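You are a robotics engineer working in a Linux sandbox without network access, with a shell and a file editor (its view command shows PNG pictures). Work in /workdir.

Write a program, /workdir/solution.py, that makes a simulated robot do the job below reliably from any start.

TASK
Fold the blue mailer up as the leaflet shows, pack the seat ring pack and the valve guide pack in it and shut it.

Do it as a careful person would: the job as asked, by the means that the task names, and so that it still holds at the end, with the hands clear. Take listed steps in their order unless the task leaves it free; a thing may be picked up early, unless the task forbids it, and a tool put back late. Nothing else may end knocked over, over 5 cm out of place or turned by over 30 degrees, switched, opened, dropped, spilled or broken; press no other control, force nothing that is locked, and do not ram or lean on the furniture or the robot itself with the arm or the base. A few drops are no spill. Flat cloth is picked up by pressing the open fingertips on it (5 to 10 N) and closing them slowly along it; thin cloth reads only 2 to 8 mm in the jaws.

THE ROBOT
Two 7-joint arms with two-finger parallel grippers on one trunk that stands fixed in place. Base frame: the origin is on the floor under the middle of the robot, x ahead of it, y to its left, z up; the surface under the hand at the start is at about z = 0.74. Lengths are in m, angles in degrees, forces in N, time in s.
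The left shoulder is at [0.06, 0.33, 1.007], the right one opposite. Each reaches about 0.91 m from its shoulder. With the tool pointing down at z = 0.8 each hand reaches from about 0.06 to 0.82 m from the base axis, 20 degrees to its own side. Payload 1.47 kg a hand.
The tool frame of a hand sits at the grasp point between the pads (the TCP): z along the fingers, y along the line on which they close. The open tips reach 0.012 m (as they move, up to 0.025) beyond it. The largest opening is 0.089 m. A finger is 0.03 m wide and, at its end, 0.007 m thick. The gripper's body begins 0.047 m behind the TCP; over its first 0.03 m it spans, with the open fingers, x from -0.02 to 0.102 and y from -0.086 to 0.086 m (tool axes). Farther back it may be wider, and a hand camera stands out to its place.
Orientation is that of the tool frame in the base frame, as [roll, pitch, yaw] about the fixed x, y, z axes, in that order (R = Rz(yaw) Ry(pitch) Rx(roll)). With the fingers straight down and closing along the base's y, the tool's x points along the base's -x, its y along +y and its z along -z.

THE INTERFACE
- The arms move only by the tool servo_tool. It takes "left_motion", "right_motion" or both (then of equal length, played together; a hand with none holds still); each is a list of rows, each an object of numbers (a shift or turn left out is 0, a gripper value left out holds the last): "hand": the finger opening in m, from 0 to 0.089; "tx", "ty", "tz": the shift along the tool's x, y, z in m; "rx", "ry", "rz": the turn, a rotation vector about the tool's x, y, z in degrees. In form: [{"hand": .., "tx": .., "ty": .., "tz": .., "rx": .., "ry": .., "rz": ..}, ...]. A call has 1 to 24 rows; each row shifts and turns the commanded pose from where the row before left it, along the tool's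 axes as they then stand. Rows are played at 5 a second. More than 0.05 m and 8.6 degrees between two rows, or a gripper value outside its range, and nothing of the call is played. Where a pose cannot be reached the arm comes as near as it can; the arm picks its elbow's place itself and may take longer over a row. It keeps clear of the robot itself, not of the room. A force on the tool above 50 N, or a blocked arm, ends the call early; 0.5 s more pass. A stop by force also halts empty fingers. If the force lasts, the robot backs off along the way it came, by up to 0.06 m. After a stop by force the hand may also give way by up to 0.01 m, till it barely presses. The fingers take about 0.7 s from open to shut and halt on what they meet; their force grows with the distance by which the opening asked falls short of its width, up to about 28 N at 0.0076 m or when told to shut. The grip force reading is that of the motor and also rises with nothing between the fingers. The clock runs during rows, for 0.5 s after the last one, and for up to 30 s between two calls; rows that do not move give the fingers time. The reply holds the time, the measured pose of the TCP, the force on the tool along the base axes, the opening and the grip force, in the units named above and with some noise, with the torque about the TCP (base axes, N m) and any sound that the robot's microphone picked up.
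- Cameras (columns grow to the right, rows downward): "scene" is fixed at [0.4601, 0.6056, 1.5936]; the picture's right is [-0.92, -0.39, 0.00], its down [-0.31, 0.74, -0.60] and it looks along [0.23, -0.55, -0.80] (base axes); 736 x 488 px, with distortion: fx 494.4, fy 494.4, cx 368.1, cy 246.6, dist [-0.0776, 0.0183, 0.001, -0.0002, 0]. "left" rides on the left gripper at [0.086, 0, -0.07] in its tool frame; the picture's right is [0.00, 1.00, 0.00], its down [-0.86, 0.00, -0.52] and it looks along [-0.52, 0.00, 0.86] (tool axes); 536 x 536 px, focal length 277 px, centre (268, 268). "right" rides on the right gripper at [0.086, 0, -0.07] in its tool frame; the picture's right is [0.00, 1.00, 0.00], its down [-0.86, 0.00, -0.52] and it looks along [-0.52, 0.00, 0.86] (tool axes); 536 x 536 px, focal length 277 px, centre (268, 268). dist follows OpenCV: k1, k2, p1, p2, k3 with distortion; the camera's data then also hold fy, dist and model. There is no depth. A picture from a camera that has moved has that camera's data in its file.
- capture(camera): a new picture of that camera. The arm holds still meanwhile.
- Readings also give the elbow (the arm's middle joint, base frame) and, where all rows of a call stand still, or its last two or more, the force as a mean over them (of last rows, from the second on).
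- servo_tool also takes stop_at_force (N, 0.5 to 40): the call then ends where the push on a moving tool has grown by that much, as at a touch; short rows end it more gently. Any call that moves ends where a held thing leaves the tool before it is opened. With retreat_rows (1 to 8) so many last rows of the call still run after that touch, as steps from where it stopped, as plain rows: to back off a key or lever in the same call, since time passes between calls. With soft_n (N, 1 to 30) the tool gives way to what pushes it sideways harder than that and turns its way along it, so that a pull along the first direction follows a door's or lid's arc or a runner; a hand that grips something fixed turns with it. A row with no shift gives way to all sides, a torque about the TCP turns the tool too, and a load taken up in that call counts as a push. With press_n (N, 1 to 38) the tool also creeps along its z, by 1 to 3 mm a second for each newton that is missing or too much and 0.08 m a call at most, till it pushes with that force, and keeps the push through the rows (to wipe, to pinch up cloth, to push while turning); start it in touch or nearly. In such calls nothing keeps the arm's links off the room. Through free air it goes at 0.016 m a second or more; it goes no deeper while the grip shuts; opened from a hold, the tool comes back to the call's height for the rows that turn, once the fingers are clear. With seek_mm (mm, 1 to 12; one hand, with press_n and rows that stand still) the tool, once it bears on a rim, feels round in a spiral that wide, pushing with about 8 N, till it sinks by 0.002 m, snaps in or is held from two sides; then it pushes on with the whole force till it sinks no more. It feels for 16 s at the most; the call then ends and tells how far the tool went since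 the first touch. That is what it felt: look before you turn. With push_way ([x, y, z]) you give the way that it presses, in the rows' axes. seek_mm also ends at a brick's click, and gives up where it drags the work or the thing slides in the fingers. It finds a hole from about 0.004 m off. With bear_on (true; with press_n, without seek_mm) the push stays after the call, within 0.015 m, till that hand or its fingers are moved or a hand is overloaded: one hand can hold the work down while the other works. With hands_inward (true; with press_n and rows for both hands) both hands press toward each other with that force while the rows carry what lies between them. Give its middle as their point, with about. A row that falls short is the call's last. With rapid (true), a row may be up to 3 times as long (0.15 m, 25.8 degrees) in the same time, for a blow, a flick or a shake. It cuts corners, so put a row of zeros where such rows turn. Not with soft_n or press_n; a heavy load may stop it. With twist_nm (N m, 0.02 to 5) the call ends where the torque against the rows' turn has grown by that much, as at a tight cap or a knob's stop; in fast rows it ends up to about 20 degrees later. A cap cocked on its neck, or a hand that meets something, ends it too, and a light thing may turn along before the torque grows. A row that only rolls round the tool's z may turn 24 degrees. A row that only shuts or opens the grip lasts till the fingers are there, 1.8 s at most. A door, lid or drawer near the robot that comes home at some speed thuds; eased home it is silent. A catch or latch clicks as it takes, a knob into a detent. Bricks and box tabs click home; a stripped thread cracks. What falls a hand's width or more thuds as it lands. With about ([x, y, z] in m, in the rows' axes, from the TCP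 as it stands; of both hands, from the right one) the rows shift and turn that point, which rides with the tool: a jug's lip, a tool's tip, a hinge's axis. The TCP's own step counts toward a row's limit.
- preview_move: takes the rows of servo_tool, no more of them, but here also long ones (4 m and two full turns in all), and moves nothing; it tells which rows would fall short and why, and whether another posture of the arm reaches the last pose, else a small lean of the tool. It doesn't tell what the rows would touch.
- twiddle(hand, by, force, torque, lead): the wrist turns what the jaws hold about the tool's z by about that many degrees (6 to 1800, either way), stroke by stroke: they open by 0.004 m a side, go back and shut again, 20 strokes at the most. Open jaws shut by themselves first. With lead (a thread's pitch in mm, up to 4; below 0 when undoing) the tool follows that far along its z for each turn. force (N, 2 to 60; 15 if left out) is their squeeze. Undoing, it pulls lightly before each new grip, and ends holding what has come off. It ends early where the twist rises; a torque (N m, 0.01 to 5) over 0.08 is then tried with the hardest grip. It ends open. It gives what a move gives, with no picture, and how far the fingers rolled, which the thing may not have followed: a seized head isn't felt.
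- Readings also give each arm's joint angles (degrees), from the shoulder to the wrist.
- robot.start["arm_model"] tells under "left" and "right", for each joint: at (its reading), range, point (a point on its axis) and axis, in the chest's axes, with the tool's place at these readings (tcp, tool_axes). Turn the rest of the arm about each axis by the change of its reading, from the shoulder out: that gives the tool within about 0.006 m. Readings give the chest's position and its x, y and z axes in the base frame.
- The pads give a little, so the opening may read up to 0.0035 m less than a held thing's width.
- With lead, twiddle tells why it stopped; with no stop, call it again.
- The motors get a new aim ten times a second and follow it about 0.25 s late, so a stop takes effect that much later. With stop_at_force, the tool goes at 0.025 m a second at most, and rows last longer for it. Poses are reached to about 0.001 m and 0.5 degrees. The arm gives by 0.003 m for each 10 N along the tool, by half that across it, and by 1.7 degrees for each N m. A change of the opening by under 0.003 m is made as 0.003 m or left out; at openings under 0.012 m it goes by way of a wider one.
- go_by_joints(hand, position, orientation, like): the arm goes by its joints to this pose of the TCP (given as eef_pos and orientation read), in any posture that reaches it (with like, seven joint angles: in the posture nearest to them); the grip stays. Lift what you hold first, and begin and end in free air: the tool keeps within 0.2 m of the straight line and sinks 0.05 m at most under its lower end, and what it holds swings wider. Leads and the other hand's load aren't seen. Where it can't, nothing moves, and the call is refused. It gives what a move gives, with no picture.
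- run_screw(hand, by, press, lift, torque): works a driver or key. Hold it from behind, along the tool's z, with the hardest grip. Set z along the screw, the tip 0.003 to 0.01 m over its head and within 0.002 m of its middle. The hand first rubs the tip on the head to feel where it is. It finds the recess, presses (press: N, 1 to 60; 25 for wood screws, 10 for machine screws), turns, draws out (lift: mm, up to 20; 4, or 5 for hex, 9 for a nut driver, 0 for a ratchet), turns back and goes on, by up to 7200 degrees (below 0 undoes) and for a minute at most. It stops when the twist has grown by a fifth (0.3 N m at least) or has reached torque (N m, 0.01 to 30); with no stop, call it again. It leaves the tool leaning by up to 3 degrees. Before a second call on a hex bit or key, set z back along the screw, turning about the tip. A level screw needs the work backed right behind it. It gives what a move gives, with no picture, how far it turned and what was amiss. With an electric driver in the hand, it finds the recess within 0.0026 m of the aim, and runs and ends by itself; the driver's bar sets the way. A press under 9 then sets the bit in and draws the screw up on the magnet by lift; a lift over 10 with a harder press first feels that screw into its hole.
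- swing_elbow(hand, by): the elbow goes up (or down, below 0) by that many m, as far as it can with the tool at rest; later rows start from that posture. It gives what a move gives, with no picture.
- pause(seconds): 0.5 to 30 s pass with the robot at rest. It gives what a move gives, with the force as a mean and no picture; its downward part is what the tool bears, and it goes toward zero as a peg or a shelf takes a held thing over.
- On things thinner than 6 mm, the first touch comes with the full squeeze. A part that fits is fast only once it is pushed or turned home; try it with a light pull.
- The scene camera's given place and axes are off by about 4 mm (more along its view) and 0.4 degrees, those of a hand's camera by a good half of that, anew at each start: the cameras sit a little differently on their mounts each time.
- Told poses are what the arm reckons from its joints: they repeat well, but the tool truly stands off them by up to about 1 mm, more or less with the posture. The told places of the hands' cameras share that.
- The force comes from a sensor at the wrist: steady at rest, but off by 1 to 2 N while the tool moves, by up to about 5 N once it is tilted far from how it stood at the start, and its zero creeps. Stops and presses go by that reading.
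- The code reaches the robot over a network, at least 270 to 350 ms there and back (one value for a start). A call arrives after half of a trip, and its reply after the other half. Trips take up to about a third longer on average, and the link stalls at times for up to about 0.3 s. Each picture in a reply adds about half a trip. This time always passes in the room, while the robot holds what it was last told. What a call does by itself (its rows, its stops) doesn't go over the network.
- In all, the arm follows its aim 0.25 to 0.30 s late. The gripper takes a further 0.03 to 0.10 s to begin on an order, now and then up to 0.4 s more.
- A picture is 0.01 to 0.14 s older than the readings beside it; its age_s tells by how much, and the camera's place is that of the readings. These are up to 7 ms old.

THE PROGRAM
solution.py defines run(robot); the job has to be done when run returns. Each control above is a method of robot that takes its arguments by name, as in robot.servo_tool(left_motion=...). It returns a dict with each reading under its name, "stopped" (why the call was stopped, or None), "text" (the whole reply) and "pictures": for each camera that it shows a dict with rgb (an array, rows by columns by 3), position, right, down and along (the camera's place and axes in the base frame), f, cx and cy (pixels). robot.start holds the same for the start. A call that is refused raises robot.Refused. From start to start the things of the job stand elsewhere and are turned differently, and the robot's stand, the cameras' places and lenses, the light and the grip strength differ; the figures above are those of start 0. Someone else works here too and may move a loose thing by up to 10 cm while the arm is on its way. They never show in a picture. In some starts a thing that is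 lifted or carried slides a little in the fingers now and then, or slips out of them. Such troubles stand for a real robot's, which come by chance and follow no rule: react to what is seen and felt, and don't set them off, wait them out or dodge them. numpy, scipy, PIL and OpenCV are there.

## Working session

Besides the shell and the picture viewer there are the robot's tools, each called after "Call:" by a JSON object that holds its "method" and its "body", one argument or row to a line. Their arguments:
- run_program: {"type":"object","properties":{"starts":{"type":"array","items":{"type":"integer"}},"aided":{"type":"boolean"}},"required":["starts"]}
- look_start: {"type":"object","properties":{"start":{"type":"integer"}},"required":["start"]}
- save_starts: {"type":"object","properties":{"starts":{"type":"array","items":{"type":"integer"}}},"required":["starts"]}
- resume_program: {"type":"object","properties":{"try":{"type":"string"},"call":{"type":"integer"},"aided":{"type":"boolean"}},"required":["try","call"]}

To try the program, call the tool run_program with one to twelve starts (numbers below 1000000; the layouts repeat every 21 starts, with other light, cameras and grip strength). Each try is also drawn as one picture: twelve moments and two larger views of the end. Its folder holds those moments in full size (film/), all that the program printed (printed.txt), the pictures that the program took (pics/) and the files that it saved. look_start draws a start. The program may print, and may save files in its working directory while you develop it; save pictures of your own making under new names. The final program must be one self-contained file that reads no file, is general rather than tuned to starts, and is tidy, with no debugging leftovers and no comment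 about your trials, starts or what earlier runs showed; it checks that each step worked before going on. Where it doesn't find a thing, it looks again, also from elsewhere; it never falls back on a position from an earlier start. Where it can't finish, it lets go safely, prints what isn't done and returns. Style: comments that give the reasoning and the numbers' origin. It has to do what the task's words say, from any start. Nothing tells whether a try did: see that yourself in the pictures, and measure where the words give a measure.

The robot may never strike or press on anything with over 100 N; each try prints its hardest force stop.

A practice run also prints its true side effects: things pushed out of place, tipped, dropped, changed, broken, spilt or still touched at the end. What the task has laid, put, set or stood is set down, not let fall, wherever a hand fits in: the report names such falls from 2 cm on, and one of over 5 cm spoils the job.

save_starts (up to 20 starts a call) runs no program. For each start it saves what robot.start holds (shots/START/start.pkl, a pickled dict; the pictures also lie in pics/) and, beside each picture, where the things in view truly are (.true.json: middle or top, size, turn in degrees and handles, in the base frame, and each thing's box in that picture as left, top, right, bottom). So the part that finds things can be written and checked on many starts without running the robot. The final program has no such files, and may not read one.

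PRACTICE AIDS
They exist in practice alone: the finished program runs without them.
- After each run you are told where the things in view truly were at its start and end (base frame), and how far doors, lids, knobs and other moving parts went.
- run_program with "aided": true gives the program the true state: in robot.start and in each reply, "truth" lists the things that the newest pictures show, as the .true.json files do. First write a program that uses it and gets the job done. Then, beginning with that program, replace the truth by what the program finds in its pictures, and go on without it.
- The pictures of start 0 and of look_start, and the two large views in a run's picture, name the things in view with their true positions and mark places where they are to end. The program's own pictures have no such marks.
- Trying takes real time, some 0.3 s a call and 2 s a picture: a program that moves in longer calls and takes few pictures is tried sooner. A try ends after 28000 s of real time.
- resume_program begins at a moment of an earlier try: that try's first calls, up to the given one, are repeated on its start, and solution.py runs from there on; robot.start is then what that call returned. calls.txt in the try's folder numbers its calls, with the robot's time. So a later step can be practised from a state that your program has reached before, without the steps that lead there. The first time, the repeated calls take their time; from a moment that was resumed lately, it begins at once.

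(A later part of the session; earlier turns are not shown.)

```bash
cd /workdir; cat src/a_geo.py src/b_vis.py
```

```text
"""Fold a roll-end mailer from its flat blank, put two packs in it and shut it.

Folded card springs back to about 0.6 of the angle it was taken to, so every wall that has
to stand by itself is overbent first. One hand holds the work while the other folds, and
before each step the hand cameras measure where the mailer is and how its creases stand.

Units are mm, degrees and N. Heights count from the table top. In the mailer's own frame
u runs from the middle of its base toward the lid and v to the left. Hand poses are written
for the left hand and mirrored for the right one.
"""
import re
from typing import NamedTuple

import cv2
import numpy as np
from scipy.ndimage import map_coordinates
from scipy.spatial.transform import Rotation

TABLE = np.array([0.0, 0.0, 0.74])      # the table top in the base frame (m), from the task
HANDS = ('left', 'right')
OTHER = {'left': 'right', 'right': 'left'}
SIGN = {'left': 1, 'right': -1}
MIRROR = np.diag([1.0, -1.0, 1.0])


class Failed(Exception):
    """A step did not work; the text says why."""


class Stopped(Failed):
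    """A move ended before its last pose."""


# ------------------------------------------------------------------------------ poses

def vec(*numbers):
    return np.array(numbers, float)


def sin(degrees):
    return np.sin(np.radians(degrees))


def cos(degrees):
    return np.cos(np.radians(degrees))


def wrap(degrees, period=360):
    return (degrees + period / 2) % period - period / 2


def turn(axis, degrees):
    """Rotation matrix about a unit axis."""
    x, y, z = axis
    cross = np.array([[0, -z, y], [z, 0, -x], [-y, x, 0]])
    return np.eye(3) + sin(degrees) * cross + (1 - cos(degrees)) * cross @ cross


X, Y, Z = np.eye(3)


def lean(out=0, near=0, spin=0):
    """Axes of a left hand that points down, its wrist tilted outward and toward the robot.

    With spin 0 its camera is on the robot's side, with 180 ahead and with 270 outside.
    """
    return turn(X, -out) @ turn(Y, -near) @ turn(Z, spin) @ np.diag([-1.0, 1.0, -1.0])


def tip_length(opening):
    """How far the fingertips stand beyond the TCP: they swing on links 55 long."""
    return np.sqrt(55 ** 2 - (opening / 2 - 9) ** 2) - 30.1


class Pose(NamedTuple):
    """A hand: the point midway between its fingertips, its tool axes and its opening."""
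    tip: np.ndarray
    axes: np.ndarray
    opening: float = 0.0

    @property
    def tcp(self):
        return self.tip - self.axes[:, 2] * tip_length(self.opening)

    def shifted(self, by):
        return self._replace(tip=self.tip + by)

    def up(self, by):
        return self.shifted(Z * by)

    def back(self, by):
        return self.shifted(-self.axes[:, 2] * by)

    def opened(self, opening):
        """The same TCP with another opening."""
        return Pose.at_tcp(self.tcp, self.axes, opening)

    def turned(self, axis, degrees, about):
        bend = turn(axis, degrees)
        return Pose(bend @ (self.tip - about) + about, bend @ self.axes, self.opening)

    def mirrored_for(self, hand):
        flip = MIRROR if hand == 'right' else np.eye(3)
        return Pose(flip @ self.tip, flip @ self.axes @ flip, self.opening)

    @staticmethod
    def at_tcp(tcp, axes, opening):
        return Pose(tcp + axes[:, 2] * tip_length(opening), axes, opening)


class Place(NamedTuple):
    """Where a thing lies on the table."""
    x: float
    y: float
    yaw: float

    @property
    def origin(self):
        return vec(self.x, self.y, 0)

    def world(self, points):
        return np.asarray(points, float) @ turn(Z, self.yaw).T + self.origin

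    def local(self, points):
        return (np.asarray(points, float) - self.origin) @ turn(Z, self.yaw)

    def pose(self, hand, pose):
        """The world pose of either hand, from a left hand's pose in this frame."""
        pose = pose.mirrored_for(hand)
        return Pose(self.world(pose.tip), turn(Z, self.yaw) @ pose.axes, pose.opening)

    def local_pose(self, hand, pose):
        return Pose(self.local(pose.tip), turn(Z, -self.yaw) @ pose.axes, pose.opening).mirrored_for(hand)


WORLD = Place(0, 0, 0)


# ------------------------------------------------------------------------------ the blank

CARD = 3.0      # thickness; the face that lies on the table ends up outside


class Panel(NamedTuple):
    parent: str
    way: tuple      # from the crease into the panel, in (u, v)
    crease: float   # the crease's distance from the middle of the base
    outline: list


def rectangle(u0, u1, v0, v1):
    return [(u0, v0), (u1, v0), (u1, v1), (u0, v1)]


def both_halves(half):
    return half + [(u, -v) for u, v in half[::-1]]


def side_panels(hand):
    s = SIGN[hand]
    ear = [(55, 80), (108.3, 80), (107, 103.5), (92.6, 128.3), (59, 128.3), (55, 122)]
    wing = [(113, 72), (206.3, 72), (189, 121), (157, 121), (140.3, 111), (123, 95), (115.6, 82.5)]
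    left = {
        'front ear': ('front', 80, [(-u, v) for u, v in ear]),
        'back ear': ('back', 80, ear),
        'outer': ('base', 83.5, rectangle(-53.6, 53.6, 83.5, 141.5)),
        'top': (f'{hand} outer', 141.5, rectangle(-49.7, 49.7, 141.5, 148)),
        'inner': (f'{hand} top', 148, [(-49.7, 148), (49.7, 148), (46.8, 205), (-46.8, 205)]),
        'wing': ('lid', 72, wing),
    }
    return {f'{hand} {name}': Panel(parent, (0, s), crease, [(u, s * v) for u, v in outline])
            for name, (parent, crease, outline) in left.items()}


# The flat blank, measured in close pictures of it. Parents come before their children.
PANELS = {
    'base': Panel('', (0, 0), 0, rectangle(-52.5, 52.5, -83.5, 83.5)),
    'front': Panel('base', (-1, 0), 52.5,
                   both_halves([(-99.6, 2.4), (-102, 7.6), (-110, 11.7), (-110, 80), (-52.5, 80)])),
    'back': Panel('base', (1, 0), 52.5, rectangle(52.5, 110.7, -80, 80)),
    'lid': Panel('back', (1, 0), 110.7, rectangle(110.7, 212.3, -72, 72)),
    'tuck': Panel('lid', (1, 0), 212.3,
                  both_halves([(212.3, 67.3), (245, 67.3), (254, 64), (261, 57.7), (264.2, 48.3)])),
    **side_panels('left'),
    **side_panels('right'),
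}


def fold(angles):
    """For each panel, the rotation and shift that take its flat (u, v, z) to its folded place."""
    frames = {'base': (np.eye(3), np.zeros(3))}
    for name, panel in list(PANELS.items())[1:]:
        way = vec(*panel.way, 0)
        hinge = way * panel.crease + Z * CARD / 2
        bend = turn((way[1], -way[0], 0), angles.get(name, 0))
        axes, shift = frames[panel.parent]
        frames[name] = axes @ bend, axes @ (hinge - bend @ hinge) + shift
    return frames


def on_panel(name, angles, u, v, z=0.0):
    """A point of the flat blank after folding, and the outward normal of its panel."""
    axes, shift = fold(angles)[name]
    return axes @ vec(u, v, z) + shift, -axes[:, 2]


# ------------------------------------------------------------------------------ seeing

def hand_boxes(opening):
    """The hand as boxes (low and high corner) in its tool frame, from the TCP."""
    inner, tip = opening / 2, tip_length(opening)
    boxes = [((-37, -55, -150), (37, 55, -47)),         # body
             ((-15, -70, -47), (15, 70, -32)),          # outer links
             ((-62, -35, -120), (-37, 35, -80)),        # motor
             ((-43, -43, -290), (43, 43, -150))]        # wrist
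    for side in (1, -1):
        for start, end, thick in ((0, 38, 11), (38, 56, 23), (56, 80, 45)):     # finger, link
            y = sorted((side * inner, side * (inner + thick)))
            boxes.append(((-15, y[0], tip - end), (15, y[1], tip - start)))
    return np.array(boxes, float)


def sample(image, pixels):
    """Interpolated values of an image at (column, row) positions; 0 outside of it."""
    rows, columns = pixels[..., 1], pixels[..., 0]
    return map_coordinates(image, [rows, columns], order=1, prefilter=False)


class View:
    """One picture of a hand camera."""

    def __init__(self, hand, picture, hands, mount):
        self.hand = hand
        self.mount = mount      # correction of the told camera: shift (mm), turn (degrees)
        self.told = (np.array(picture['position']) - TABLE) * 1000
        self.axes = np.array([picture[key] for key in ('right', 'down', 'along')], float)
        self.focal = picture['f']
        self.centre = vec(picture['cx'], picture['cy']) - 0.5
        self.rgb = picture['rgb'].astype(np.float32)
        red, green, blue = np.moveaxis(cv2.GaussianBlur(self.rgb, (0, 0), 0.6), -1, 0)
        self.blueness = blue - red
        # (B - R) / (B + R) is above 0.35 on the card and below 0.15 on the robot and the room.
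        self.blue = ((self.blueness > 0.22 * (blue + red) + 3) & (blue > green)).astype(np.float32)
        self.free = self.unblocked(hands)

    def camera(self, mount=None):
        mount = self.mount if mount is None else mount
        bend = Rotation.from_rotvec(mount[3:], degrees=True).as_matrix()
        return self.told + mount[:3] @ self.axes, bend @ self.axes

    def project(self, points, mount=None):
        position, axes = self.camera(mount)
        seen = (points - position) @ axes.T
        return self.focal * seen[..., :2] / np.maximum(seen[..., 2:], 1) + self.centre

    def rays(self, pixels):
        position, axes = self.camera()
        flat = (pixels - self.centre) / self.focal
        return position, np.concatenate([flat, np.ones_like(flat[..., :1])], -1) @ axes

    def on_level(self, pixels, height):
        """Where these pixels' rays meet a level plane; far away if they do not point down."""
        position, rays = self.rays(pixels)
        return position + rays * (height - position[2]) / np.minimum(rays[..., 2:], -1e-3)

    def unblocked(self, hands):
        """1 where neither hand is in the picture and its border is not near."""
        rows, columns = self.blue.shape
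        position, rays = self.rays(np.stack(np.meshgrid(np.arange(1.5, columns, 4),
                                                        np.arange(1.5, rows, 4)), -1))
        free = np.ones(rays.shape[:2], np.uint8)
        for pose in hands:
            start, way = (position - pose.tcp) @ pose.axes, rays @ pose.axes + 1e-9
            for box in hand_boxes(pose.opening):
                low, high = (box[0] - start) / way, (box[1] - start) / way
                enter, leave = np.minimum(low, high).max(-1), np.maximum(low, high).min(-1)
                free[(leave > enter) & (leave > 0)] = 0
        free = cv2.erode(free, np.ones((3, 3)), borderType=cv2.BORDER_CONSTANT, borderValue=0)
        return cv2.resize(free, (columns, rows), interpolation=cv2.INTER_NEAREST).astype(np.float32)


def label_blank():
    """A map of the flat blank at 2 cells per mm that holds each panel's number, else -1."""
    labels = np.full((1200, 1200), -1, np.int32)
    for number, panel in enumerate(PANELS.values()):
        corners = np.round((np.array(panel.outline) + 300) * 2 * 8).astype(np.int32)
        cv2.fillPoly(labels, [corners], number, shift=3)
    return labels


LABELS = label_blank()


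def panel_at(flat):
    cells = np.clip(np.round((flat[..., :2] + 300) * 2), 0, 1199).astype(int)
    return LABELS[cells[..., 1], cells[..., 0]]


# Which panels share a crease; the last column stands for no panel.
JOINED = np.array([[name in (other, PANELS[other].parent) or panel.parent == other for other in PANELS] + [False]
                   for name, panel in PANELS.items()])


def rim_points():
    """Points round every panel: its number, (u, v, z), the outward normal, the panel beyond a crease."""
    found = []
    for number, panel in enumerate(PANELS.values()):
        corners = np.array(panel.outline, float)
        for a, b in zip(corners, np.roll(corners, -1, 0)):
            count = max(1, round(np.linalg.norm(b - a) / 5))
            normal = vec(b[1] - a[1], a[0] - b[0]) / np.linalg.norm(b - a)
            if panel_at((a + b) / 2 + normal * 1.2) == number:
                normal = -normal
            for point in a + (b - a) * ((np.arange(count) + 0.5) / count)[:, None]:
                beyond = panel_at(point + normal * 0.8)
                if JOINED[number, beyond]:      # only the outside of a crease can be on the contour
                    found.append((number, (*point, 0), (*normal, 0), beyond))
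                else:
                    found += [(number, (*point, z), (*normal, 0), -1) for z in (0, CARD)]
    return [np.array(column) for column in zip(*found)]


RIM_PANEL, RIM_POINT, RIM_NORMAL, RIM_BEYOND = rim_points()
RIM_CUT = RIM_BEYOND < 0


class Shape:
    """The mailer at one place and with one set of crease angles, in the world."""

    def __init__(self, place, angles):
        frames = fold(angles).values()
        self.axes = turn(Z, place.yaw) @ np.array([axes for axes, _ in frames])
        self.shifts = place.world([shift for _, shift in frames])

    def turned(self, flat, which):
        return np.einsum('nij,nj->ni', self.axes[RIM_PANEL[which]], flat)

    def rim(self, which):
        return self.turned(RIM_POINT[which], which) + self.shifts[RIM_PANEL[which]]

    def cast(self, start, rays):
        """The multiple of each ray at which it meets the card, and whether that is blue, not a cut."""
        nearest, blue = np.full(len(rays), np.inf), np.zeros(len(rays), bool)
        for number, (axes, shift) in enumerate(zip(self.axes, self.shifts)):
            origin, way = (start - shift) @ axes, rays @ axes + 1e-9
            reaches = np.sort((vec(0, CARD)[:, None] - origin[2]) / way[:, 2], axis=0)
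            entered, left = panel_at(origin + way * reaches[..., None])
            reach = np.where(entered == number, *reaches)
            hit = ((entered == number) | (left == number)) & (reach > 0) & (reach < nearest)
            nearest[hit], blue[hit] = reach[hit], JOINED[number, entered[hit]]
        return nearest, blue

    def contour(self, view):
        """The rim points where this view should see blue end: numbers, pixels, outward normals.

        That is the outline against the room, and every cut edge that shows its brown flutes.
        """
        camera, _ = view.camera()
        which = np.arange(len(RIM_PANEL))
        points = self.rim(which)
        sight = (camera - points) / np.linalg.norm(camera - points, axis=1)[:, None]
        own, beyond = ((sight * self.axes[panels, :, 2]).sum(1) for panels in (RIM_PANEL, RIM_BEYOND))
        # A cut counts on the face toward the camera. A panel seen edge-on hides its crease behind its cut.
        usable = np.where(RIM_CUT, (own > 0) == (RIM_POINT[:, 2] > 0), np.minimum(abs(own), abs(beyond)) > 0.12)
        which = which[usable & (sample(view.free, view.project(points)) > 0.9)]
        points = points[which]
        pixels = view.project(points)
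        outward = self.turned(RIM_NORMAL[which], which)
        sheet = self.axes[RIM_PANEL[which], :, 2]
        along = view.project(points + np.cross(sheet, outward)) - pixels
        normals = along[:, ::-1] * (1, -1) / (np.linalg.norm(along, axis=1)[:, None] + 1e-9)

        def across(step):
            return ((view.project(points + step) - pixels) * normals).sum(1)

        normals *= np.sign(across(outward))[:, None]
        flutes = across(sheet * (CARD - 2 * RIM_POINT[which, 2:]))
        in_sight = self.cast(camera, points - camera)[0] > 1 - 2 / np.linalg.norm(points - camera, axis=1)
        blue_inside = np.all([self.cast(*view.rays(pixels - gap * normals))[1] for gap in (1, 3)], axis=0)
        clear, wide = (np.isinf(self.cast(*view.rays(pixels + gap * normals))[0]) for gap in (0.8, 3))
        keep = in_sight & blue_inside & np.where(RIM_CUT[which], wide | (flutes > 2), clear & wide)
        return which[keep], pixels[keep], normals[keep]


def edge_offsets(view, pixels, normals, reach):
    """How far along each normal the blue really ends, within reach (px); NaN where it does not."""
    steps = np.arange(-reach - 1.5, reach + 1.6, 0.5)
    line = pixels[:, None] + normals[:, None] * steps[:, None]
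    blueness, blue = sample(view.blueness, line), sample(view.blue, line)
    ends = (blue[:, :-6] - blue[:, 6:] > 0.5) & (sample(view.free, line)[:, 6:] > 0.9)
    drop = blueness[:, 2:-4] - blueness[:, 4:-2]
    best = np.argmax(drop * ends / (1 + (steps[3:-3] / reach) ** 2), axis=1)
    rows = np.arange(len(pixels))
    window = np.clip(best[:, None] + np.arange(-2, 3), 0, drop.shape[1] - 1)
    weights = np.maximum(drop[rows[:, None], window], 1e-6) ** 2
    offsets = (steps[3:-3][window] * weights).sum(1) / weights.sum(1)
    return np.where(ends[rows, best], offsets, np.nan)


def agreement(views, place, angles, reach=3):
    """How many contour points the pictures confirm within reach (px), and how many there are."""
    shape = Shape(place, angles)
    offsets = np.concatenate([edge_offsets(view, *shape.contour(view)[1:], reach) for view in views])
    return (np.abs(offsets) < reach).sum(), len(offsets)


def search_place(views, place, angles, span, swing, step):
    """The best place on a grid round this one: blue just inside the contour and none outside."""
    shape = Shape(place, angles)
    shifts = np.stack(np.meshgrid(*[np.arange(-span, span + 1, step)] * 2, [0]), -1).reshape(-1, 3)
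    yaws = place.yaw + np.arange(-swing, swing + 0.1, step / 2.5)   # a degree moves the rim 2.5 mm
    scores = np.zeros((len(yaws), len(shifts)))
    for view in views:
        which = shape.contour(view)[0]
        which = which[::len(which) // 70 + 1]
        rim, outward = shape.rim(which), shape.turned(RIM_NORMAL[which], which) * step
        soft = cv2.blur(view.blue, (7, 7))
        for row, yaw in enumerate(yaws):
            inside, outside = (view.project(place._replace(yaw=yaw).world(place.local(points)) + shifts[:, None])
                               for points in (rim - outward, rim + outward))
            free = sample(view.free, inside) * sample(view.free, outside)
            scores[row] += (free * (sample(soft, inside) - sample(soft, outside) - 0.2)).sum(1)
    row, column = np.unravel_index(scores.argmax(), scores.shape)
    return Place(place.x + shifts[column, 0], place.y + shifts[column, 1], wrap(yaws[row]))


def refine(views, place, angles, loose=(), calibrate=False):
    """Fit the place, the loose creases and, if asked, the camera mounts to the blue's edges."""
    mounts = {view.hand: view.mount for view in views} if calibrate else {}
    start = np.concatenate([place, [angles.get(name, 0) for name in loose], *mounts.values()])
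    # Doubt before looking; the mounts' is that which the task gives for the hand cameras.
    doubt = np.array([8, 8, 5] + [6] * len(loose) + [2.5, 2.5, 2.5, 0.25, 0.25, 0.25] * len(mounts))

    def unpack(values):
        rest = values[3 + len(loose):].reshape(-1, 6)
        return Place(*values[:3]), {**angles, **dict(zip(loose, values[3:]))}, dict(zip(mounts, rest))

    def misses(values, matches):
        where, creases, tried = unpack(values)
        shape = Shape(where, creases)
        return np.concatenate([((view.project(shape.rim(which), tried.get(view.hand)) - edge) * normals).sum(1)
                               for view, which, edge, normals in matches])

    values = start.copy()
    for reach in (12, 9, 6, 4, 3, 2):
        where, creases, tried = unpack(values)
        for hand, mount in tried.items():
            mounts[hand][:] = mount
        matches = []
        for view in views:
            which, pixels, normals = Shape(where, creases).contour(view)
            offsets = edge_offsets(view, pixels, normals, reach)
            found = np.isfinite(offsets)
            matches.append((view, which[found], (pixels + normals * offsets[:, None])[found], normals[found]))
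        miss = misses(values, matches)
        slopes = np.array([misses(values + nudge, matches) - miss for nudge in np.eye(len(values)) * 0.01]).T / 0.01
        step = np.zeros(len(values))
        for _ in range(4):      # reweighted, so that false edges count little
            weights = 1 / (1 + ((miss + slopes @ step) / (reach / 3)) ** 2)
            step = -np.linalg.solve(slopes.T * weights @ slopes + np.diag(doubt ** -2.0),
                                    slopes.T * weights @ miss + (values - start) / doubt ** 2)
        values = values + step
    return unpack(values)[:2]


def scan_crease(views, place, angles, name):
    """The angle of one crease that the pictures confirm best; in doubt, the one nearest to the given."""
    tried = np.arange(-6, 91 if name == 'lid' else 115, 4.0)     # a lid is shut at 90
    confirmed, expected = np.transpose([agreement(views, place, {**angles, name: angle}, 4) for angle in tried])
    return tried[np.argmax(confirmed - 0.6 * expected - np.abs(tried - angles[name]) / 10)]
```

```bash
cd /workdir; cat src/c_find.py
```

```text
def tints(view):
    """log(R / G) and log(B / G) less those of the bare table, which cancels the colour cast."""
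    red, green, blue = np.moveaxis(cv2.GaussianBlur(view.rgb, (0, 0), 0.7) + 4, -1, 0)
    tint = np.log([red / green, blue / green])
    rows, columns = np.nonzero((view.free > view.blue) & (red > blue))
    x, y, _ = view.on_level(np.stack([columns, rows], -1), 0).T
    table = (abs(x - 590) < 130) & (abs(y) < 480)     # on the table wherever the robot stands
    if table.sum() < 500:
        raise Failed('the camera does not see the table')
    return tint - np.median(tint[:, rows[table], columns[table]], axis=1)[:, None, None]


def foreign(view, tint):
    """From -1 on wood to 1 on what is greyer, more orange or pinker; 0 where a hand is in the way.

    The grain varies the tint by 0.04, and shadows make the wood up to 0.1 redder and less blue.
    Glare turns orange pink.
    """
    beyond = np.max([tint[1] - tint[0] - 0.12, tint[0] - 0.17, tint[0] + tint[1] - 0.06], axis=0)
    return np.clip(beyond / 0.05, -1, 1) * view.free


def find_edge(views):
    """The table's near edge, as a frame on it whose x points into the table."""
    depths, yaws = np.arange(220, 520, 1.0), np.arange(-20, 20, 0.25)
    along = np.outer(np.arange(-350, 351, 10), Y)
    scores = np.zeros((len(yaws), len(depths)))
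    for view in views:
        other = foreign(view, tints(view)) * (1 - view.blue)
        for row, yaw in enumerate(yaws):
            lines = Place(0, 0, yaw).world(along) + np.outer(depths, X)[:, None]
            before, behind = (sample(other, view.project(lines + X * gap)) for gap in (-2, 2))
            scores[row] += (np.maximum(before, 0) * np.maximum(-behind, 0)).sum(1)
    if scores.max() < 20:       # 200 mm of it
        raise Failed("the table's edge was not found")
    rows, columns = np.nonzero(scores > 0.9 * scores.max())
    return Place(depths[columns].mean(), 0, yaws[rows].mean())


class Pack(NamedTuple):
    name: str
    size: tuple     # length, width and height, measured in close pictures
    green: bool     # else it is orange

    def corners(self):
        return np.array([(x, y, z) for x in (-0.5, 0.5) for y in (-0.5, 0.5) for z in (0, 1)]) * self.size


PACKS = (Pack('seat ring pack', (80, 42, 16), True), Pack('valve guide pack', (56, 50, 17), False))


def coloured(view, tint, green):
    """Where the picture shows a pack's green or orange."""
    orange = (tint[0] > 0.17) | (tint[0] > -0.06) & (tint[0] + tint[1] > 0.08)
    hue = (tint[0] < -0.5) & (tint[1] < 0.3) if green else orange
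    return hue & (view.free > view.blue) & (view.rgb.max(-1) > 30)


def patches(view, pack, edge):
    """The middles of the largest patches of the pack's colour that lie on the table within reach."""
    mask = coloured(view, tints(view), pack.green).astype(np.uint8)
    mask = cv2.morphologyEx(cv2.morphologyEx(mask, cv2.MORPH_CLOSE, np.ones((5, 5))), cv2.MORPH_OPEN, np.ones((5, 5)))
    _, _, stats, middles = cv2.connectedComponentsWithStats(mask)
    areas = stats[1:, cv2.CC_STAT_AREA]
    points = [view.on_level(middles[1 + blob], pack.size[2]) for blob in np.argsort(-areas) if areas[blob] > 60]
    return [point for point in points if 0 < edge.local(point)[0] < 430 and abs(point[1]) < 560][:4]


def contents(view, place):
    """Points on the tops of the packs in the tray, in the mailer's frame: all that is not blue there."""
    mask = cv2.morphologyEx((view.free > view.blue).astype(np.uint8), cv2.MORPH_OPEN, np.ones((7, 7)))
    points = place.local(view.on_level(np.argwhere(mask)[:, ::-1], CARD + 16))
    return points[(abs(points[:, 0]) < 52) & (abs(points[:, 1]) < 76)]


def find_pack(view, pack, edge):
    """Where the pack lies flat, from the outline that covers most of what is neither wood nor card."""
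    tint = tints(view)
    own = coloured(view, tint, pack.green)
    evidence = np.where((view.blue > 0) | coloured(view, tint, not pack.green), -view.free, foreign(view, tint))

    def outline(values):
        pixels = view.project(Place(*values).world(pack.corners()))
        hull = cv2.convexHull(np.round(pixels * 8).astype(np.int32))
        return cv2.fillConvexPoly(np.zeros(evidence.shape, np.uint8), hull, 1, shift=3) > 0

    def climb(values):
        score = evidence[outline(values)].sum()
        for step in (8, 4, 2, 1, 0.5):
            while True:
                tried = values + np.vstack([np.eye(3), -np.eye(3)]) * (step, step, 1.5 * step)
                scores = [evidence[outline(each)].sum() for each in tried]
                if max(scores) <= score:
                    break
                score, values = max(scores), tried[np.argmax(scores)]
        return score, Place(*values)

    for x, y, _ in patches(view, pack, edge):
        _, place = max(climb(vec(x, y, yaw)) for yaw in range(0, 180, 45))
        inside = outline(place)
        rim = (cv2.dilate(inside.astype(np.uint8), np.ones((11, 11))) > 0) & ~inside
        if evidence[inside].mean() > 0.4 and evidence[rim].mean() < -0.2 and own[inside].mean() > 0.1:
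            return place
    return None
```

```bash
cd /workdir; cat src/d_robot.py src/e_poses.py
```

```text
# ------------------------------------------------------------------------------ moving

def turn_between(axes, other):
    """The rotation vector (degrees, in the first set of axes) that leads to the second set."""
    return Rotation.from_matrix(axes.T @ other).as_rotvec(degrees=True)


class Arm:
    """One arm's joints, to pick a posture from which it can follow a whole path."""

    LEVER = 300     # mm of miss that count as much as a radian

    def __init__(self, model, chest):
        origin = (np.array(chest) - TABLE) * 1000
        self.zero = np.array(model['at'])
        self.low, self.high = np.transpose(model['range'])
        self.axes = np.array(model['axis']) / np.linalg.norm(model['axis'], axis=1)[:, None]
        self.points = np.array(model['point']) * 1000 + origin
        self.tcp = np.array(model['tcp']) * 1000 + origin
        self.tool = Rotation.from_matrix(np.transpose(model['tool_axes'])).as_matrix()

    def miss(self, joints, pose):
        """How far these joints leave the tool from the pose, and its motion per radian of each."""
        bend, shift, axes, points = np.eye(3), np.zeros(3), [], []
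        for axis, point, angle in zip(self.axes, self.points, joints - self.zero):
            axes.append(bend @ axis)
            points.append(bend @ point + shift)
            own = turn(axis, angle)
            bend, shift = bend @ own, shift + bend @ (point - own @ point)
        tcp, tool = bend @ self.tcp + shift, bend @ self.tool
        twist = tool @ np.radians(turn_between(tool, pose.axes))
        return (np.concatenate([pose.tcp - tcp, self.LEVER * twist]),
                np.vstack([np.cross(axes, tcp - points).T, self.LEVER * np.transpose(axes)]))

    def solve(self, pose, joints, upright=False):
        """Joints near the given ones for the pose, and the miss (mm).

        With `upright` the third joint stays as it is; at 0 it keeps the elbow on top.
        """
        for _ in range(60):
            miss, slopes = self.miss(joints, pose)
            if np.linalg.norm(miss) < 0.1:
                break
            if upright:
                slopes[:, 2] = 0
            step = np.degrees(slopes.T @ np.linalg.solve(slopes @ slopes.T + 100 * np.eye(6), miss))
            joints = np.clip(joints + step / max(1, np.abs(step).max() / 17), self.low, self.high)
        return joints, np.linalg.norm(miss)

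    def margin(self, joints, path):
        """How far (degrees) the joints stay from their limits on the path; less where it is missed."""
        margin = 25
        for pose in path:
            joints, miss = self.solve(pose, joints)
            margin = min(margin, np.minimum(joints - self.low, self.high - joints).min() - 10 * miss)
        return margin

    def posture(self, path):
        """Joints for the path's first pose that leave room on all of it, with the elbow near the top."""
        choices = []
        for swing in (0, -20, 20):
            for roll in (-135, -45, 45, 135):
                joints, miss = self.solve(path[0], vec(20, 20, swing, 90, 0, 70, roll), upright=True)
                if miss < 1 and joints[5] > 0:      # a wrist bent backward has little room
                    choices.append((self.margin(joints, path) - 0.3 * abs(swing), joints.tolist()))
        if not choices:
            raise Failed('the place is out of reach')
        return max(choices)[1]


class Robot:
    """The controls, in world poses."""

    def __init__(self, api):
        self.api, self.reply = api, api.start
        self.arms = {hand: Arm(api.start['arm_model'][hand], api.start['chest position']) for hand in HANDS}
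        self.mounts = {hand: np.zeros(6) for hand in HANDS}
        self.aim = {hand: self.measured(hand) for hand in HANDS}
        self.clicks = 0

    def measured(self, hand):
        axes = Rotation.from_euler('xyz', self.reply[f'{hand}_orientation'], degrees=True).as_matrix()
        return Pose.at_tcp((np.array(self.reply[f'{hand}_eef_pos']) - TABLE) * 1000, axes, self.width(hand))

    def width(self, hand):
        return self.reply[f'{hand}_width'] * 1000

    def force(self, hand):
        return np.array(self.reply[f'{hand}_ft_force'])

    def call(self, control, **arguments):
        try:
            reply = getattr(self.api, control)(**arguments)
        except self.api.Refused as refusal:
            raise Failed(f'the robot refused a call ({refusal})') from None
        self.reply = {**self.reply, **reply}        # a picture comes without the readings
        self.clicks += sum(line.count('click') for line in reply['text'].splitlines() if line.startswith('heard'))
        return reply

    def wait(self, seconds):
        self.call('pause', seconds=seconds)

    def view(self, hand):
        picture = self.call('capture', camera=hand)['pictures'][hand]
        return View(hand, picture, [self.measured(each) for each in HANDS], self.mounts[hand])

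    def hop(self, hand, path):
        """Go by the joints to the path's first pose, in a posture that suits the rest of it."""
        pose = path[0]
        self.call('go_by_joints', hand=hand, position=(pose.tcp / 1000 + TABLE).tolist(),
                  orientation=Rotation.from_matrix(pose.axes).as_euler('xyz', degrees=True).tolist(),
                  like=self.arms[hand].posture(path))
        self.aim[hand] = pose.opened(self.aim[hand].opening)
        self.take_bearing(hand)

    def move(self, ways, step=30, still=0, holding=False, **feel):
        """Take each hand through its poses, both in step, by `step` mm or 8 degrees a row at most.

        `still` rows at the end give the fingers and the card time; `feel` goes to servo_tool.
        Card that gives way between the fingers ends a call like a lost load. Unless a hand is
        `holding` something, the rest of the rows are played then.
        """
        legs = max(len(way) for way in ways.values())
        rows = {hand: [self.aim[hand]] for hand in ways}
        for leg in range(legs):
            ends = {hand: (rows[hand][-1], way[min(leg, len(way) - 1)]) for hand, way in ways.items()}
            count = int(max(max(np.linalg.norm(b.tcp - a.tcp) / step,
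                                np.linalg.norm(turn_between(a.axes, b.axes)) / 8)
                            for a, b in ends.values()) - 1e-6) + 1
            for hand, (a, b) in ends.items():
                rows[hand] += [self.between(a, b, part) for part in np.arange(1, count + 1) / count]
        rows = {hand: poses[1:] + poses[-1:] * still for hand, poses in rows.items()}
        done = 0
        while done < len(next(iter(rows.values()))):
            played, trouble = self.play({hand: poses[done:done + 24] for hand, poses in rows.items()}, feel)
            if trouble and (holding or 'left the tool' not in trouble):
                raise Stopped(trouble)
            done += played

    @staticmethod
    def between(a, b, part):
        bend = Rotation.from_rotvec(turn_between(a.axes, b.axes) * part, degrees=True).as_matrix()
        opening = a.opening + (b.opening - a.opening) * part
        # The fingers reach openings under 12 only by way of a wider one, so they shut instead.
        return Pose.at_tcp(a.tcp + (b.tcp - a.tcp) * part, a.axes @ bend, opening if opening >= 12 else 0)

    def play(self, rows, feel):
        """One call of servo_tool: how many of its rows were played, and what ended it early."""
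        motions = {f'{hand}_motion': [] for hand in rows}
        for hand, poses in rows.items():
            for a, b in zip([self.aim[hand]] + poses, poses):
                numbers = [*(b.tcp - a.tcp) @ a.axes / 1000, *turn_between(a.axes, b.axes)]
                row = dict(zip(('tx', 'ty', 'tz', 'rx', 'ry', 'rz'), map(float, numbers)))
                if abs(b.opening - a.opening) > 1e-6:
                    row['hand'] = float(min(b.opening / 1000, 0.089))
                motions[f'{hand}_motion'].append(row)
        reply = self.call('servo_tool', **motions, **feel)
        trouble = reply['stopped'] or ('a pose is out of reach' if 'out of reach' in reply['text'] else None)
        stop = re.search(r'stopped in row (\d+)', reply['text'])
        played = min(len(poses), max(1, int(stop[1]))) if stop else len(poses)
        self.aim.update({hand: poses[played - 1] for hand, poses in rows.items()})
        if trouble:
            for hand in HANDS:
                self.take_bearing(hand)
        return played, trouble

    def take_bearing(self, hand):
        """Go on from the measured pose, as the robot does after a stop and after letting go."""
        now, asked = self.measured(hand), self.aim[hand].opening
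        self.aim[hand] = now if abs(now.opening - asked) > 4 else now.opened(asked)


# ------------------------------------------------------------------------------ hand poses
# The leans keep the gripper's body and camera off the table, the standing panels and the other
# hand. They follow from the blank's sizes above and the gripper's in the task.

FRONT_CREASE = vec(-52.5, 0, CARD / 2)
BACK_CREASE = vec(52.5, 0, CARD / 2)
SIDE_CREASE = vec(0, 83.5, 0)


def touch(panel, angles, u, v, axes, length=0, opening=0, fingers=(-1, 1)):
    """The pose in which the last `length` of these fingers lies on a panel's outside at (u, v)."""
    point, normal = on_panel(panel, angles, u, v)
    across = [side * (opening / 2 + depth) for side in fingers for depth in (0, 7)]
    middle = Y * np.mean(across)
    corners = np.array([(x, y, z) for x in (-15, 15) for y in across for z in (0, -length)]) - middle
    return Pose(point - axes @ middle - normal * (corners @ axes.T @ normal).min(), axes, opening)


def lifting_base(angle, radius=150):
    """The lower finger under the front panel while the base tilts up about the back crease."""
    axes = lean(0, 45, 90)
    point = BACK_CREASE + turn(Y, angle) @ vec(-radius, 45, -CARD / 2)
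    return Pose(point - axes[:, 1] * 17, axes, 30)


def pushing_front(angle):
    return touch('front', {'front': angle}, -96, 32, lean(0, 45, 270), 16 if angle < 45 else 0, 30, (-1,))


def pushing_back(angle, out=40, near=-12):
    """Shut fingers behind the lid's wing; once they press from above, they move onto the wall itself."""
    u, v, less = (np.interp(angle, [112, 128, 142], values) for values in ([168, 128, 94], [103, 53, 45], [0, 8, 15]))
    return touch('lid', {'back': angle}, u, v, lean(out - less, near, 180), 25)


def gripping_front(angle, opening=0):
    tip, _ = on_panel('front', {'front': angle}, -82.5, 35, CARD / 2)
    return Pose(tip, turn(Y, angle - 90) @ lean(30, 0, 270), opening)


def pushing_ear(wall, wall_angle, angle):
    if wall == 'front':
        axes = lean(np.interp(angle, [0, 45, 120], [35, 40, 52]), np.interp(angle, [0, 45, 120], [20, 15, 0]), 180)
    else:
        axes = lean(np.interp(angle, [0, 60], [53, 45]), np.interp(angle, [0, 45, 90, 140], [0, 15, 15, 10]), 180)
    ear = f'left {wall} ear'
    return touch(ear, {wall: wall_angle, ear: angle}, 71 * PANELS[wall].way[0],
                 np.interp(angle, [0, 40, 110, 155], [114, 111, 108, 112]), axes, np.interp(angle, [0, 40], [14, 0]))


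def raising_side(angle):
    """Shut fingers under the end of the side flap, which rises in one piece."""
    axes = lean(np.interp(angle, [10, 50], [46, 55]), np.interp(angle, [30, 80], [0, 28]), 180)
    return touch('left inner', {'left outer': angle}, np.interp(angle, [30, 80], [0, 4]), 190, axes,
                 np.interp(angle, [10, 45], [18, 0]))


def rolling_side(angle):
    """The inner finger rolls the flap over the ears while the outer one backs the wall.

    The wall top's crease takes about 0.8 of the bend until it is square.
    """
    out = np.interp(angle, [0, 60, 90, 115, 135, 150], [55, 55, 45, 32, 15, 0])
    axes, top = lean(out, 28, 180), min(90, 0.8 * angle)
    point, normal = on_panel('left inner', {'left outer': 90, 'left top': top, 'left inner': angle - top},
                             4, 148 + np.interp(angle, [0, 60, 90, 115, 180], [40, 22, 14, 14, 40]))
    outward = -axes[:, 1]
    point = point + normal * (max(0, 7 * outward @ normal) + 15 * abs(axes[:, 0] @ normal))
    opening = np.interp(angle, [30, 55], [45, (85.5 - point[1] + 15 * abs(axes[1, 0])) / cos(out)])
    return Pose(point + outward * opening / 2, axes, opening)


def astride_side(opening, height):
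    """The outer finger on the outside of the side wall, the inner one in the tray."""
    return Pose(vec(4, 85.5 - opening / 2, height), lean(0, 28, 180), opening)


def pinning_side(height):
    """The fingers astride the top of the side wall, where the lid and its wing pass by."""
    axes = lean(42, 0, 180)
    return Pose(vec(5, 81.5, height) - axes[:, 1] * 8, axes, 16)


def gripping_tuck(lid, angle, opening=0):
    """A grip on the tuck flap from the side, so that a roll of the wrist bends its crease."""
    angles = {'back': 89, 'lid': lid, 'tuck': angle}
    tip, _ = on_panel('tuck', angles, 241.5, 42, CARD / 2)
    return Pose(tip, turn(Y, 1 - lid - angle) @ lean(65, 0, 270), opening)


def pushing_wing(angle):
    axes = lean(np.interp(angle, [0, 60], [65, 58]), np.interp(angle, [0, 45, 120], [0, 10, 5]), 180)
    return touch('left wing', {'back': 89, 'left wing': angle}, 175,
                 np.interp(angle, [40, 110, 155], [104, 102, 104]), axes, np.interp(angle, [0, 40], [14, 0]))


def astride_lid(lid, near, inset, opening=None, tuck=0):
    """One fingertip on the lid, `inset` from its front crease, and the other before the tuck flap.

    With no opening given, that finger touches the flap as it stands at the angle `tuck`.
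    """
    axes, angles = lean(0, near, 270), {'back': 89, 'lid': lid, 'tuck': tuck}
    point, _ = on_panel('lid', angles, PANELS['tuck'].crease - inset, 12)
    forward = -axes[:, 1]
    if opening is None:
        flap, normal = on_panel('tuck', angles, 230, 12)
        opening = (flap - point) @ normal / (forward @ normal)
    return Pose(point + forward * opening / 2, axes, opening)
```

```bash
cd /workdir; sed -n 1,320p src/f_job.py
```

```text
# ------------------------------------------------------------------------------ the job

CLEAR = 265                 # fingertip height that passes over the upright lid, 213 high
TRIES = 3
LARGE = {'front', 'back', 'lid', 'tuck'}    # panels that show well enough to be measured at each look
# Where a left hand waits: every lean is a short swing from here, and its camera sees the mailer.
ASIDE = Pose(vec(460, 240, CLEAR), lean(20, 0, 250))
LOOKOUTS = vec((560, 280, 250), (680, 200, 250), (480, 150, 270), (600, 420, 250))


def steps(first, last, size):
    return np.linspace(first, last, int(np.ceil(abs(last - first) / size)) + 1)


class Job:
    """What is known of the mailer, and the steps that fold, fill and shut it."""

    def __init__(self, api):
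        self.robot = Robot(api)
        self.place = Place(540, 0, 0)       # the middle of the hands' reach, until it is seen
        self.angles = {}
        self.locked = set()         # creases that a side wall's tabs hold
        self.edge = None
        self.room = (-300, 300)     # y of the packs on either side
        self.holder = None          # the hand that has the front wall
        self.free_side = None       # the sign of v in the tray's half that the first pack has left free

    # -------------------------------------------------------------------------- means

    def go(self, ways, frame=None, **options):
        """Move hands to a pose or through a list of them, given in the mailer's frame."""
        frame = frame or self.place
        self.robot.move({hand: [frame.pose(hand, pose) for pose in ([way] if isinstance(way, Pose) else way)]
                         for hand, way in ways.items()}, **options)

    def at(self, hand, frame=None):
        return (frame or self.place).local_pose(hand, self.robot.aim[hand])

    def overhead(self, hand, pose):
        """The pose at the clear height above this one, drawn toward the shoulder if it is far out."""
        wrist = pose.back(250).tip - self.robot.arms[hand].points[0]
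        reach = np.hypot(*wrist[:2])
        return pose.up(CLEAR - pose.tip[2]).shifted(-wrist * (1, 1, 0) * max(0, 1 - 570 / reach))

    def retire(self, *hands):
        """Straight up, then out to the side."""
        now = {hand: self.at(hand, WORLD) for hand in hands}
        rises = {hand: [self.overhead(hand, self.robot.aim[hand])] for hand in hands if now[hand].tip[2] < CLEAR - 20}
        try:
            if rises:
                self.robot.move(rises, step=49)
        except Stopped:     # a joint's limit near the top does no harm
            if min(self.at(hand).tip[2] for hand in rises) < CLEAR - 30:
                raise
        for hand in hands:
            if np.linalg.norm(now[hand].tip - ASIDE.tip) > 20:
                self.robot.hop(hand, [WORLD.pose(hand, ASIDE)])

    def approach(self, paths, frame=None):
        """Bring hands down to the first poses of their paths, in postures that suit all of them."""
        self.retire(*paths)
        for hand, path in paths.items():
            path = [(frame or self.place).pose(hand, pose) for pose in path]
            self.robot.hop(hand, [self.overhead(hand, path[0]), *path])
        self.go({hand: path[0] for hand, path in paths.items()}, frame, step=49)
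        for hand in paths:
            self.robot.take_bearing(hand)

    def release(self, hand, opening, back):
        """Open the fingers and draw them off along their length."""
        self.go({hand: self.at(hand).opened(opening)}, still=1)
        self.robot.take_bearing(hand)
        self.go({hand: self.at(hand).back(back)})
        if hand == self.holder:
            self.holder = None

    def fit(self, views, moved=None, calibrate=False):
        """Take over the fit to these pictures if they confirm it.

        `moved` names creases that may stand anyhow, each with its likeliest angle.
        """
        moved = moved or {}
        loose = sorted({*moved, *self.angles.keys() & LARGE} - self.locked)
        place, angles = self.place, {**self.angles, **moved}
        for span in (0, 32):
            if span:
                place = search_place(views, self.place, angles, span, 12, 4)
            for name, likeliest in moved.items():
                place, angles = refine(views, place, angles, loose)
                angles[name] = scan_crease(views, place, {**angles, name: likeliest}, name)
            place, angles = refine(views, place, angles, loose, calibrate)
            confirmed, expected = agreement(views, place, angles)
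            if confirmed > max(30, 0.7 * expected):
                self.place, self.angles = place, angles
                return
        raise Failed('the mailer is not seen where it should be')

    def look(self, moved=None):
        """Measure the mailer anew from where the hands are."""
        self.fit([self.robot.view(hand) for hand in HANDS], moved)

    def views_from(self, pose):
        self.approach(dict.fromkeys(HANDS, [pose]), WORLD)
        return [self.robot.view(hand) for hand in HANDS]

    def find_again(self):
        """Look from both sides for a mailer that may have been moved by 100."""
        views = [self.robot.view(hand) for hand in HANDS]
        self.place = search_place(views, self.place, self.angles, 128, 40, 8)
        self.fit(views, {name: self.angles[name] for name in PANELS if name in self.angles.keys() - self.locked})

    def clear_hands(self):
        """Let go of whatever is held and get both hands out of the way."""
        for hand in sorted(HANDS, key=lambda each: each == self.holder):
            width = self.robot.width(hand)
            if self.at(hand).tip[2] < CLEAR - 50:
                self.release(hand, min(88, width + 20) if width > 1.5 else 0, 50)
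            self.retire(hand)

    def attempt(self, step, *arguments):
        for count in range(TRIES):
            try:
                if count:
                    self.clear_hands()
                    self.find_again()
                return step(*arguments)
            except Failed:
                if count == TRIES - 1:
                    raise

    def require(self, crease, least):
        if self.angles[crease] < least:
            raise Failed(f'the {crease} panel stands at only {self.angles[crease]:.0f} degrees')

    # -------------------------------------------------------------------------- the flat blank

    def survey(self):
        """Find the blank, the table's edge and the free strip between the packs."""
        views = [self.robot.view(hand) for hand in HANDS]
        ahead = self.views_from(Pose(vec(520, 170, 270), lean(0, 0, 180), 88))
        views += ahead
        self.edge = find_edge(ahead)
        self.place = search_place(views, self.place, {}, 210, 180, 14)
        self.place = search_place(views, self.place, {}, 14, 6, 7)
        self.fit(views)
        self.fit(views, calibrate=True)
        spots = [next(filter(None, (find_pack(view, pack, self.edge) for view in views[::-1])), None) for pack in PACKS]
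        left = min((spot.y for spot in spots if spot and spot.y > self.place.y), default=self.place.y + 270)
        right = max((spot.y for spot in spots if spot and spot.y < self.place.y), default=self.place.y - 270)
        self.room = right, left

    def lane(self):
        """The y for the mailer: as near straight ahead as leaves room to each pack.

        That is 205 for a flat side flap or 121 for a wing, and then some for the hand.
        """
        right, left = (y - SIGN[side] * (255 if f'{side} inner' in self.locked else 290)
                       for y, side in zip(self.room, ('right', 'left')))
        return np.clip(0, right, left) if right < left else (right + left) / 2

    def line_up(self, slack):
        """Slide the blank on two fingertips until its front panel overhangs the edge by 40."""
        goal = Place(*self.edge.world((70, self.lane(), 0))[:2], self.edge.yaw)
        middle, hub = X * 70, X * 30    # it turns about the one; 112 round the other is all card
        press = Pose(Y * 112, lean(0, 0, 180))      # 3 into the card gives about 6 N
        for stroke in range(14):
            shift, swing = goal.world(middle) - self.place.world(middle), wrap(goal.yaw - self.place.yaw)
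            if max(abs(goal.x - self.place.x), abs(goal.y - self.place.y) / 3, 2 * abs(swing)) < slack:
                return

            def partway(part):
                yaw = self.place.yaw + swing * part
                return Place(*(self.place.world(middle) + shift * part - turn(Z, yaw) @ middle)[:2], yaw)

            # The card follows the fingers by about 0.8; no fingertip goes farther than 110.
            share = min(1.2, 110 / (np.linalg.norm(shift) + 2.2 * abs(swing)))
            frames = [Place(*partway(part).world(hub)[:2], swing * (part - share / 2))
                      for part in np.linspace(0, share, 6)]
            if not stroke:
                self.approach(dict.fromkeys(HANDS, [press.up(70), press]), frames[0])
            self.go(dict.fromkeys(HANDS, press.up(15)), frames[0])
            self.go(dict.fromkeys(HANDS, press), frames[0], step=6, still=1)
            self.robot.move({hand: [frame.pose(hand, press) for frame in frames] for hand in HANDS}, step=6, still=1)
            self.go(dict.fromkeys(HANDS, [press.up(15), press.up(90)]), frames[-1])
            self.place = partway(0.8 * share)
            self.look()
        raise Failed('the blank does not slide to the edge')

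    def calibrate(self):
        """Close pictures from three sides of each hand tell how its camera sits."""
        self.line_up(4)
        poses = [Pose(vec(0, 195, 75), lean(0, 0, 95)), Pose(vec(20, 140, 75), lean(0, 0, 180)),
                 Pose(vec(20, 140, 75), lean(0, 0, 265))]
        self.approach(dict.fromkeys(HANDS, poses))
        views = []
        for pose in poses:
            self.go(dict.fromkeys(HANDS, pose))
            views += [self.robot.view(hand) for hand in HANDS]
        self.fit(views)
        self.fit(views, calibrate=True)

    def look_at_edge(self):
        self.look()
        if abs(self.edge.local(self.place.origin)[0] - 70) > 10 or abs(wrap(self.place.yaw - self.edge.yaw)) > 5:
            raise Failed('the blank has left its place at the edge')

    def lift_back(self, hand):
        """Tilt the base up while the back panel is held down, so that the lid stays up for a finger."""
        self.line_up(8)
        holder = OTHER[hand]
        hold = Pose(vec(88, 45, -3), lean(30, -12, 180))       # about 15 N
        arc = [lifting_base(angle) for angle in steps(0, 90, 6)]
        below = lifting_base(0, 185).up(-9)
        self.approach({holder: [hold.up(60), hold], hand: [below.up(70), below, *arc]})
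        self.look_at_edge()
        self.go({holder: hold.up(20), hand: below})
        self.go({holder: hold, hand: arc[0].up(-9)}, step=6, still=1)
        self.go({hand: arc}, step=12, still=3)
        self.go({hand: arc[:6:-1]}, step=12, still=1)
        self.go({holder: [hold.up(12), hold._replace(tip=vec(40, 110, 100))]}, step=15)
        self.go({hand: arc[6::-1]}, step=12, still=1)
        self.go({hand: [arc[0].back(30), arc[0].back(90)]})
        self.look({'back': 37})
        self.require('back', 28)

    def fold_front(self, hand):
        self.line_up(8)
        holder = OTHER[hand]
        hold = Pose(vec(15, 50, -2), lean(35, 0, 180))
        under = pushing_front(0).up(-8)
        self.approach({holder: [hold.up(60), hold], hand: [under.back(80), *map(pushing_front, (0, 60, 150))]})
        self.look_at_edge()
        self.go({holder: hold.up(25), hand: under.back(30)})
        self.go({holder: hold, hand: under}, step=6, still=1)
        self.overbend(hand, pushing_front, 0, 150, 65, 14)
        self.go({hand: self.at(hand).back(60)})
        self.go({holder: [hold.up(20), hold.back(60).up(60)]})
        self.look({'front': 81})
        self.require('front', 72)

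    def overbend(self, hand, pushing, first, farthest, last, seconds):
        """Push a panel far over, give its crease time to set and let it come back gently."""
        self.go({hand: [pushing(angle) for angle in steps(first, farthest, 8)]}, step=12, still=1)
        self.robot.wait(seconds)
        self.go({hand: [pushing(angle) for angle in steps(farthest, last, 12)]}, step=15)

    def fold_back(self, hand):
        holder = OTHER[hand]
        hold = Pose(vec(0, 120, -2), lean(45, 0, 180))      # about 20 N; at 10 the blank swivels
        first = self.angles['back'] - 10
        beside = pushing_back(first).shifted(Y * 50)
        self.approach({holder: [hold.up(60), hold], hand: [beside.up(60), *map(pushing_back, (first, 100, 150))]})
        self.look()
        self.go({holder: hold.up(25), hand: beside})
        self.go({holder: hold, hand: pushing_back(first)}, step=8, still=1)
        self.overbend(hand, pushing_back, first, 154, 70, 20)
        self.go({hand: self.at(hand).shifted(Y * 60)})
        self.go({holder: [hold.up(20), hold.back(60).up(60)]})
        self.angles.update({f'{side} back ear': -11 for side in HANDS})     # they have met the side flaps
        self.look({'back': 88})
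        self.require('back', 72)

    # -------------------------------------------------------------------------- the tray

    def hold_front(self, hand):
        """Have the front wall in this hand, at the place where both arms reach round the mailer."""
        if self.holder == hand and 1.5 < self.robot.width(hand) < 6:
            return
        if self.holder:
            self.release(self.holder, 30, 90)
        self.retire(OTHER[hand])
        self.approach({hand: [gripping_front(85, 40).back(70), gripping_front(85)]})
        self.look()
        grip = gripping_front(np.clip(self.angles['front'], 75, 90), 40)
        self.go({hand: grip.back(30)})
        self.go({hand: grip}, step=10)
        self.go({hand: grip._replace(opening=0)}, still=2)
        self.holder = hand
        if not 1.5 < self.robot.width(hand) < 6:
            raise Failed('the front wall is not in the fingers')
        # The arms work best at 550. The leaflet's stand begins 430 from the edge, and the
        # hands need 260 behind the mailer's middle until its back wall is locked.
        self.carry(Place(min(550, self.edge.x + (220 if 'back' in self.locked else 170)), self.lane(), 0))

    def carry(self, goal):
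        if 'front' not in self.locked:
            self.angles['front'] = 85
        self.go({self.holder: gripping_front(self.angles['front'])}, goal, step=15, still=1)
        self.place = goal

    def fold_ear(self, hand, wall):
        self.hold_front(OTHER[hand])
        ear = f'{hand} {wall} ear'

        def pushing(angle):
            return pushing_ear(wall, self.angles[wall], angle)

        def behind():
            _, normal = on_panel(f'left {wall} ear', {wall: self.angles[wall]}, 0, 0)
            return pushing(0).shifted(normal * (14 if wall == 'back' else 10))

        self.approach({hand: [behind().back(45), *map(pushing, (0, 90, 155))]})
        self.look()
        self.go({hand: [behind().back(45), behind()]})
        self.overbend(hand, pushing, 0, 155, 70, 8)
        self.go({hand: pushing(70).back(60)})
        self.look({ear: 90})
        self.require(ear, 78)

    def straighten_back(self, hand):
        """A back wall that leans out lifts its ear into the way of the side wall's top."""
        arc = [pushing_back(angle, 45, -5) for angle in (62, 70, 80, 90, 98)]
        self.approach({hand: [arc[0].shifted(Y * 60), *arc]})
        self.look()
        self.go({hand: arc}, step=12, still=3)
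        self.go({hand: arc[:0:-1]}, step=8)
        self.go({hand: arc[1].shifted(Y * 60)})
```

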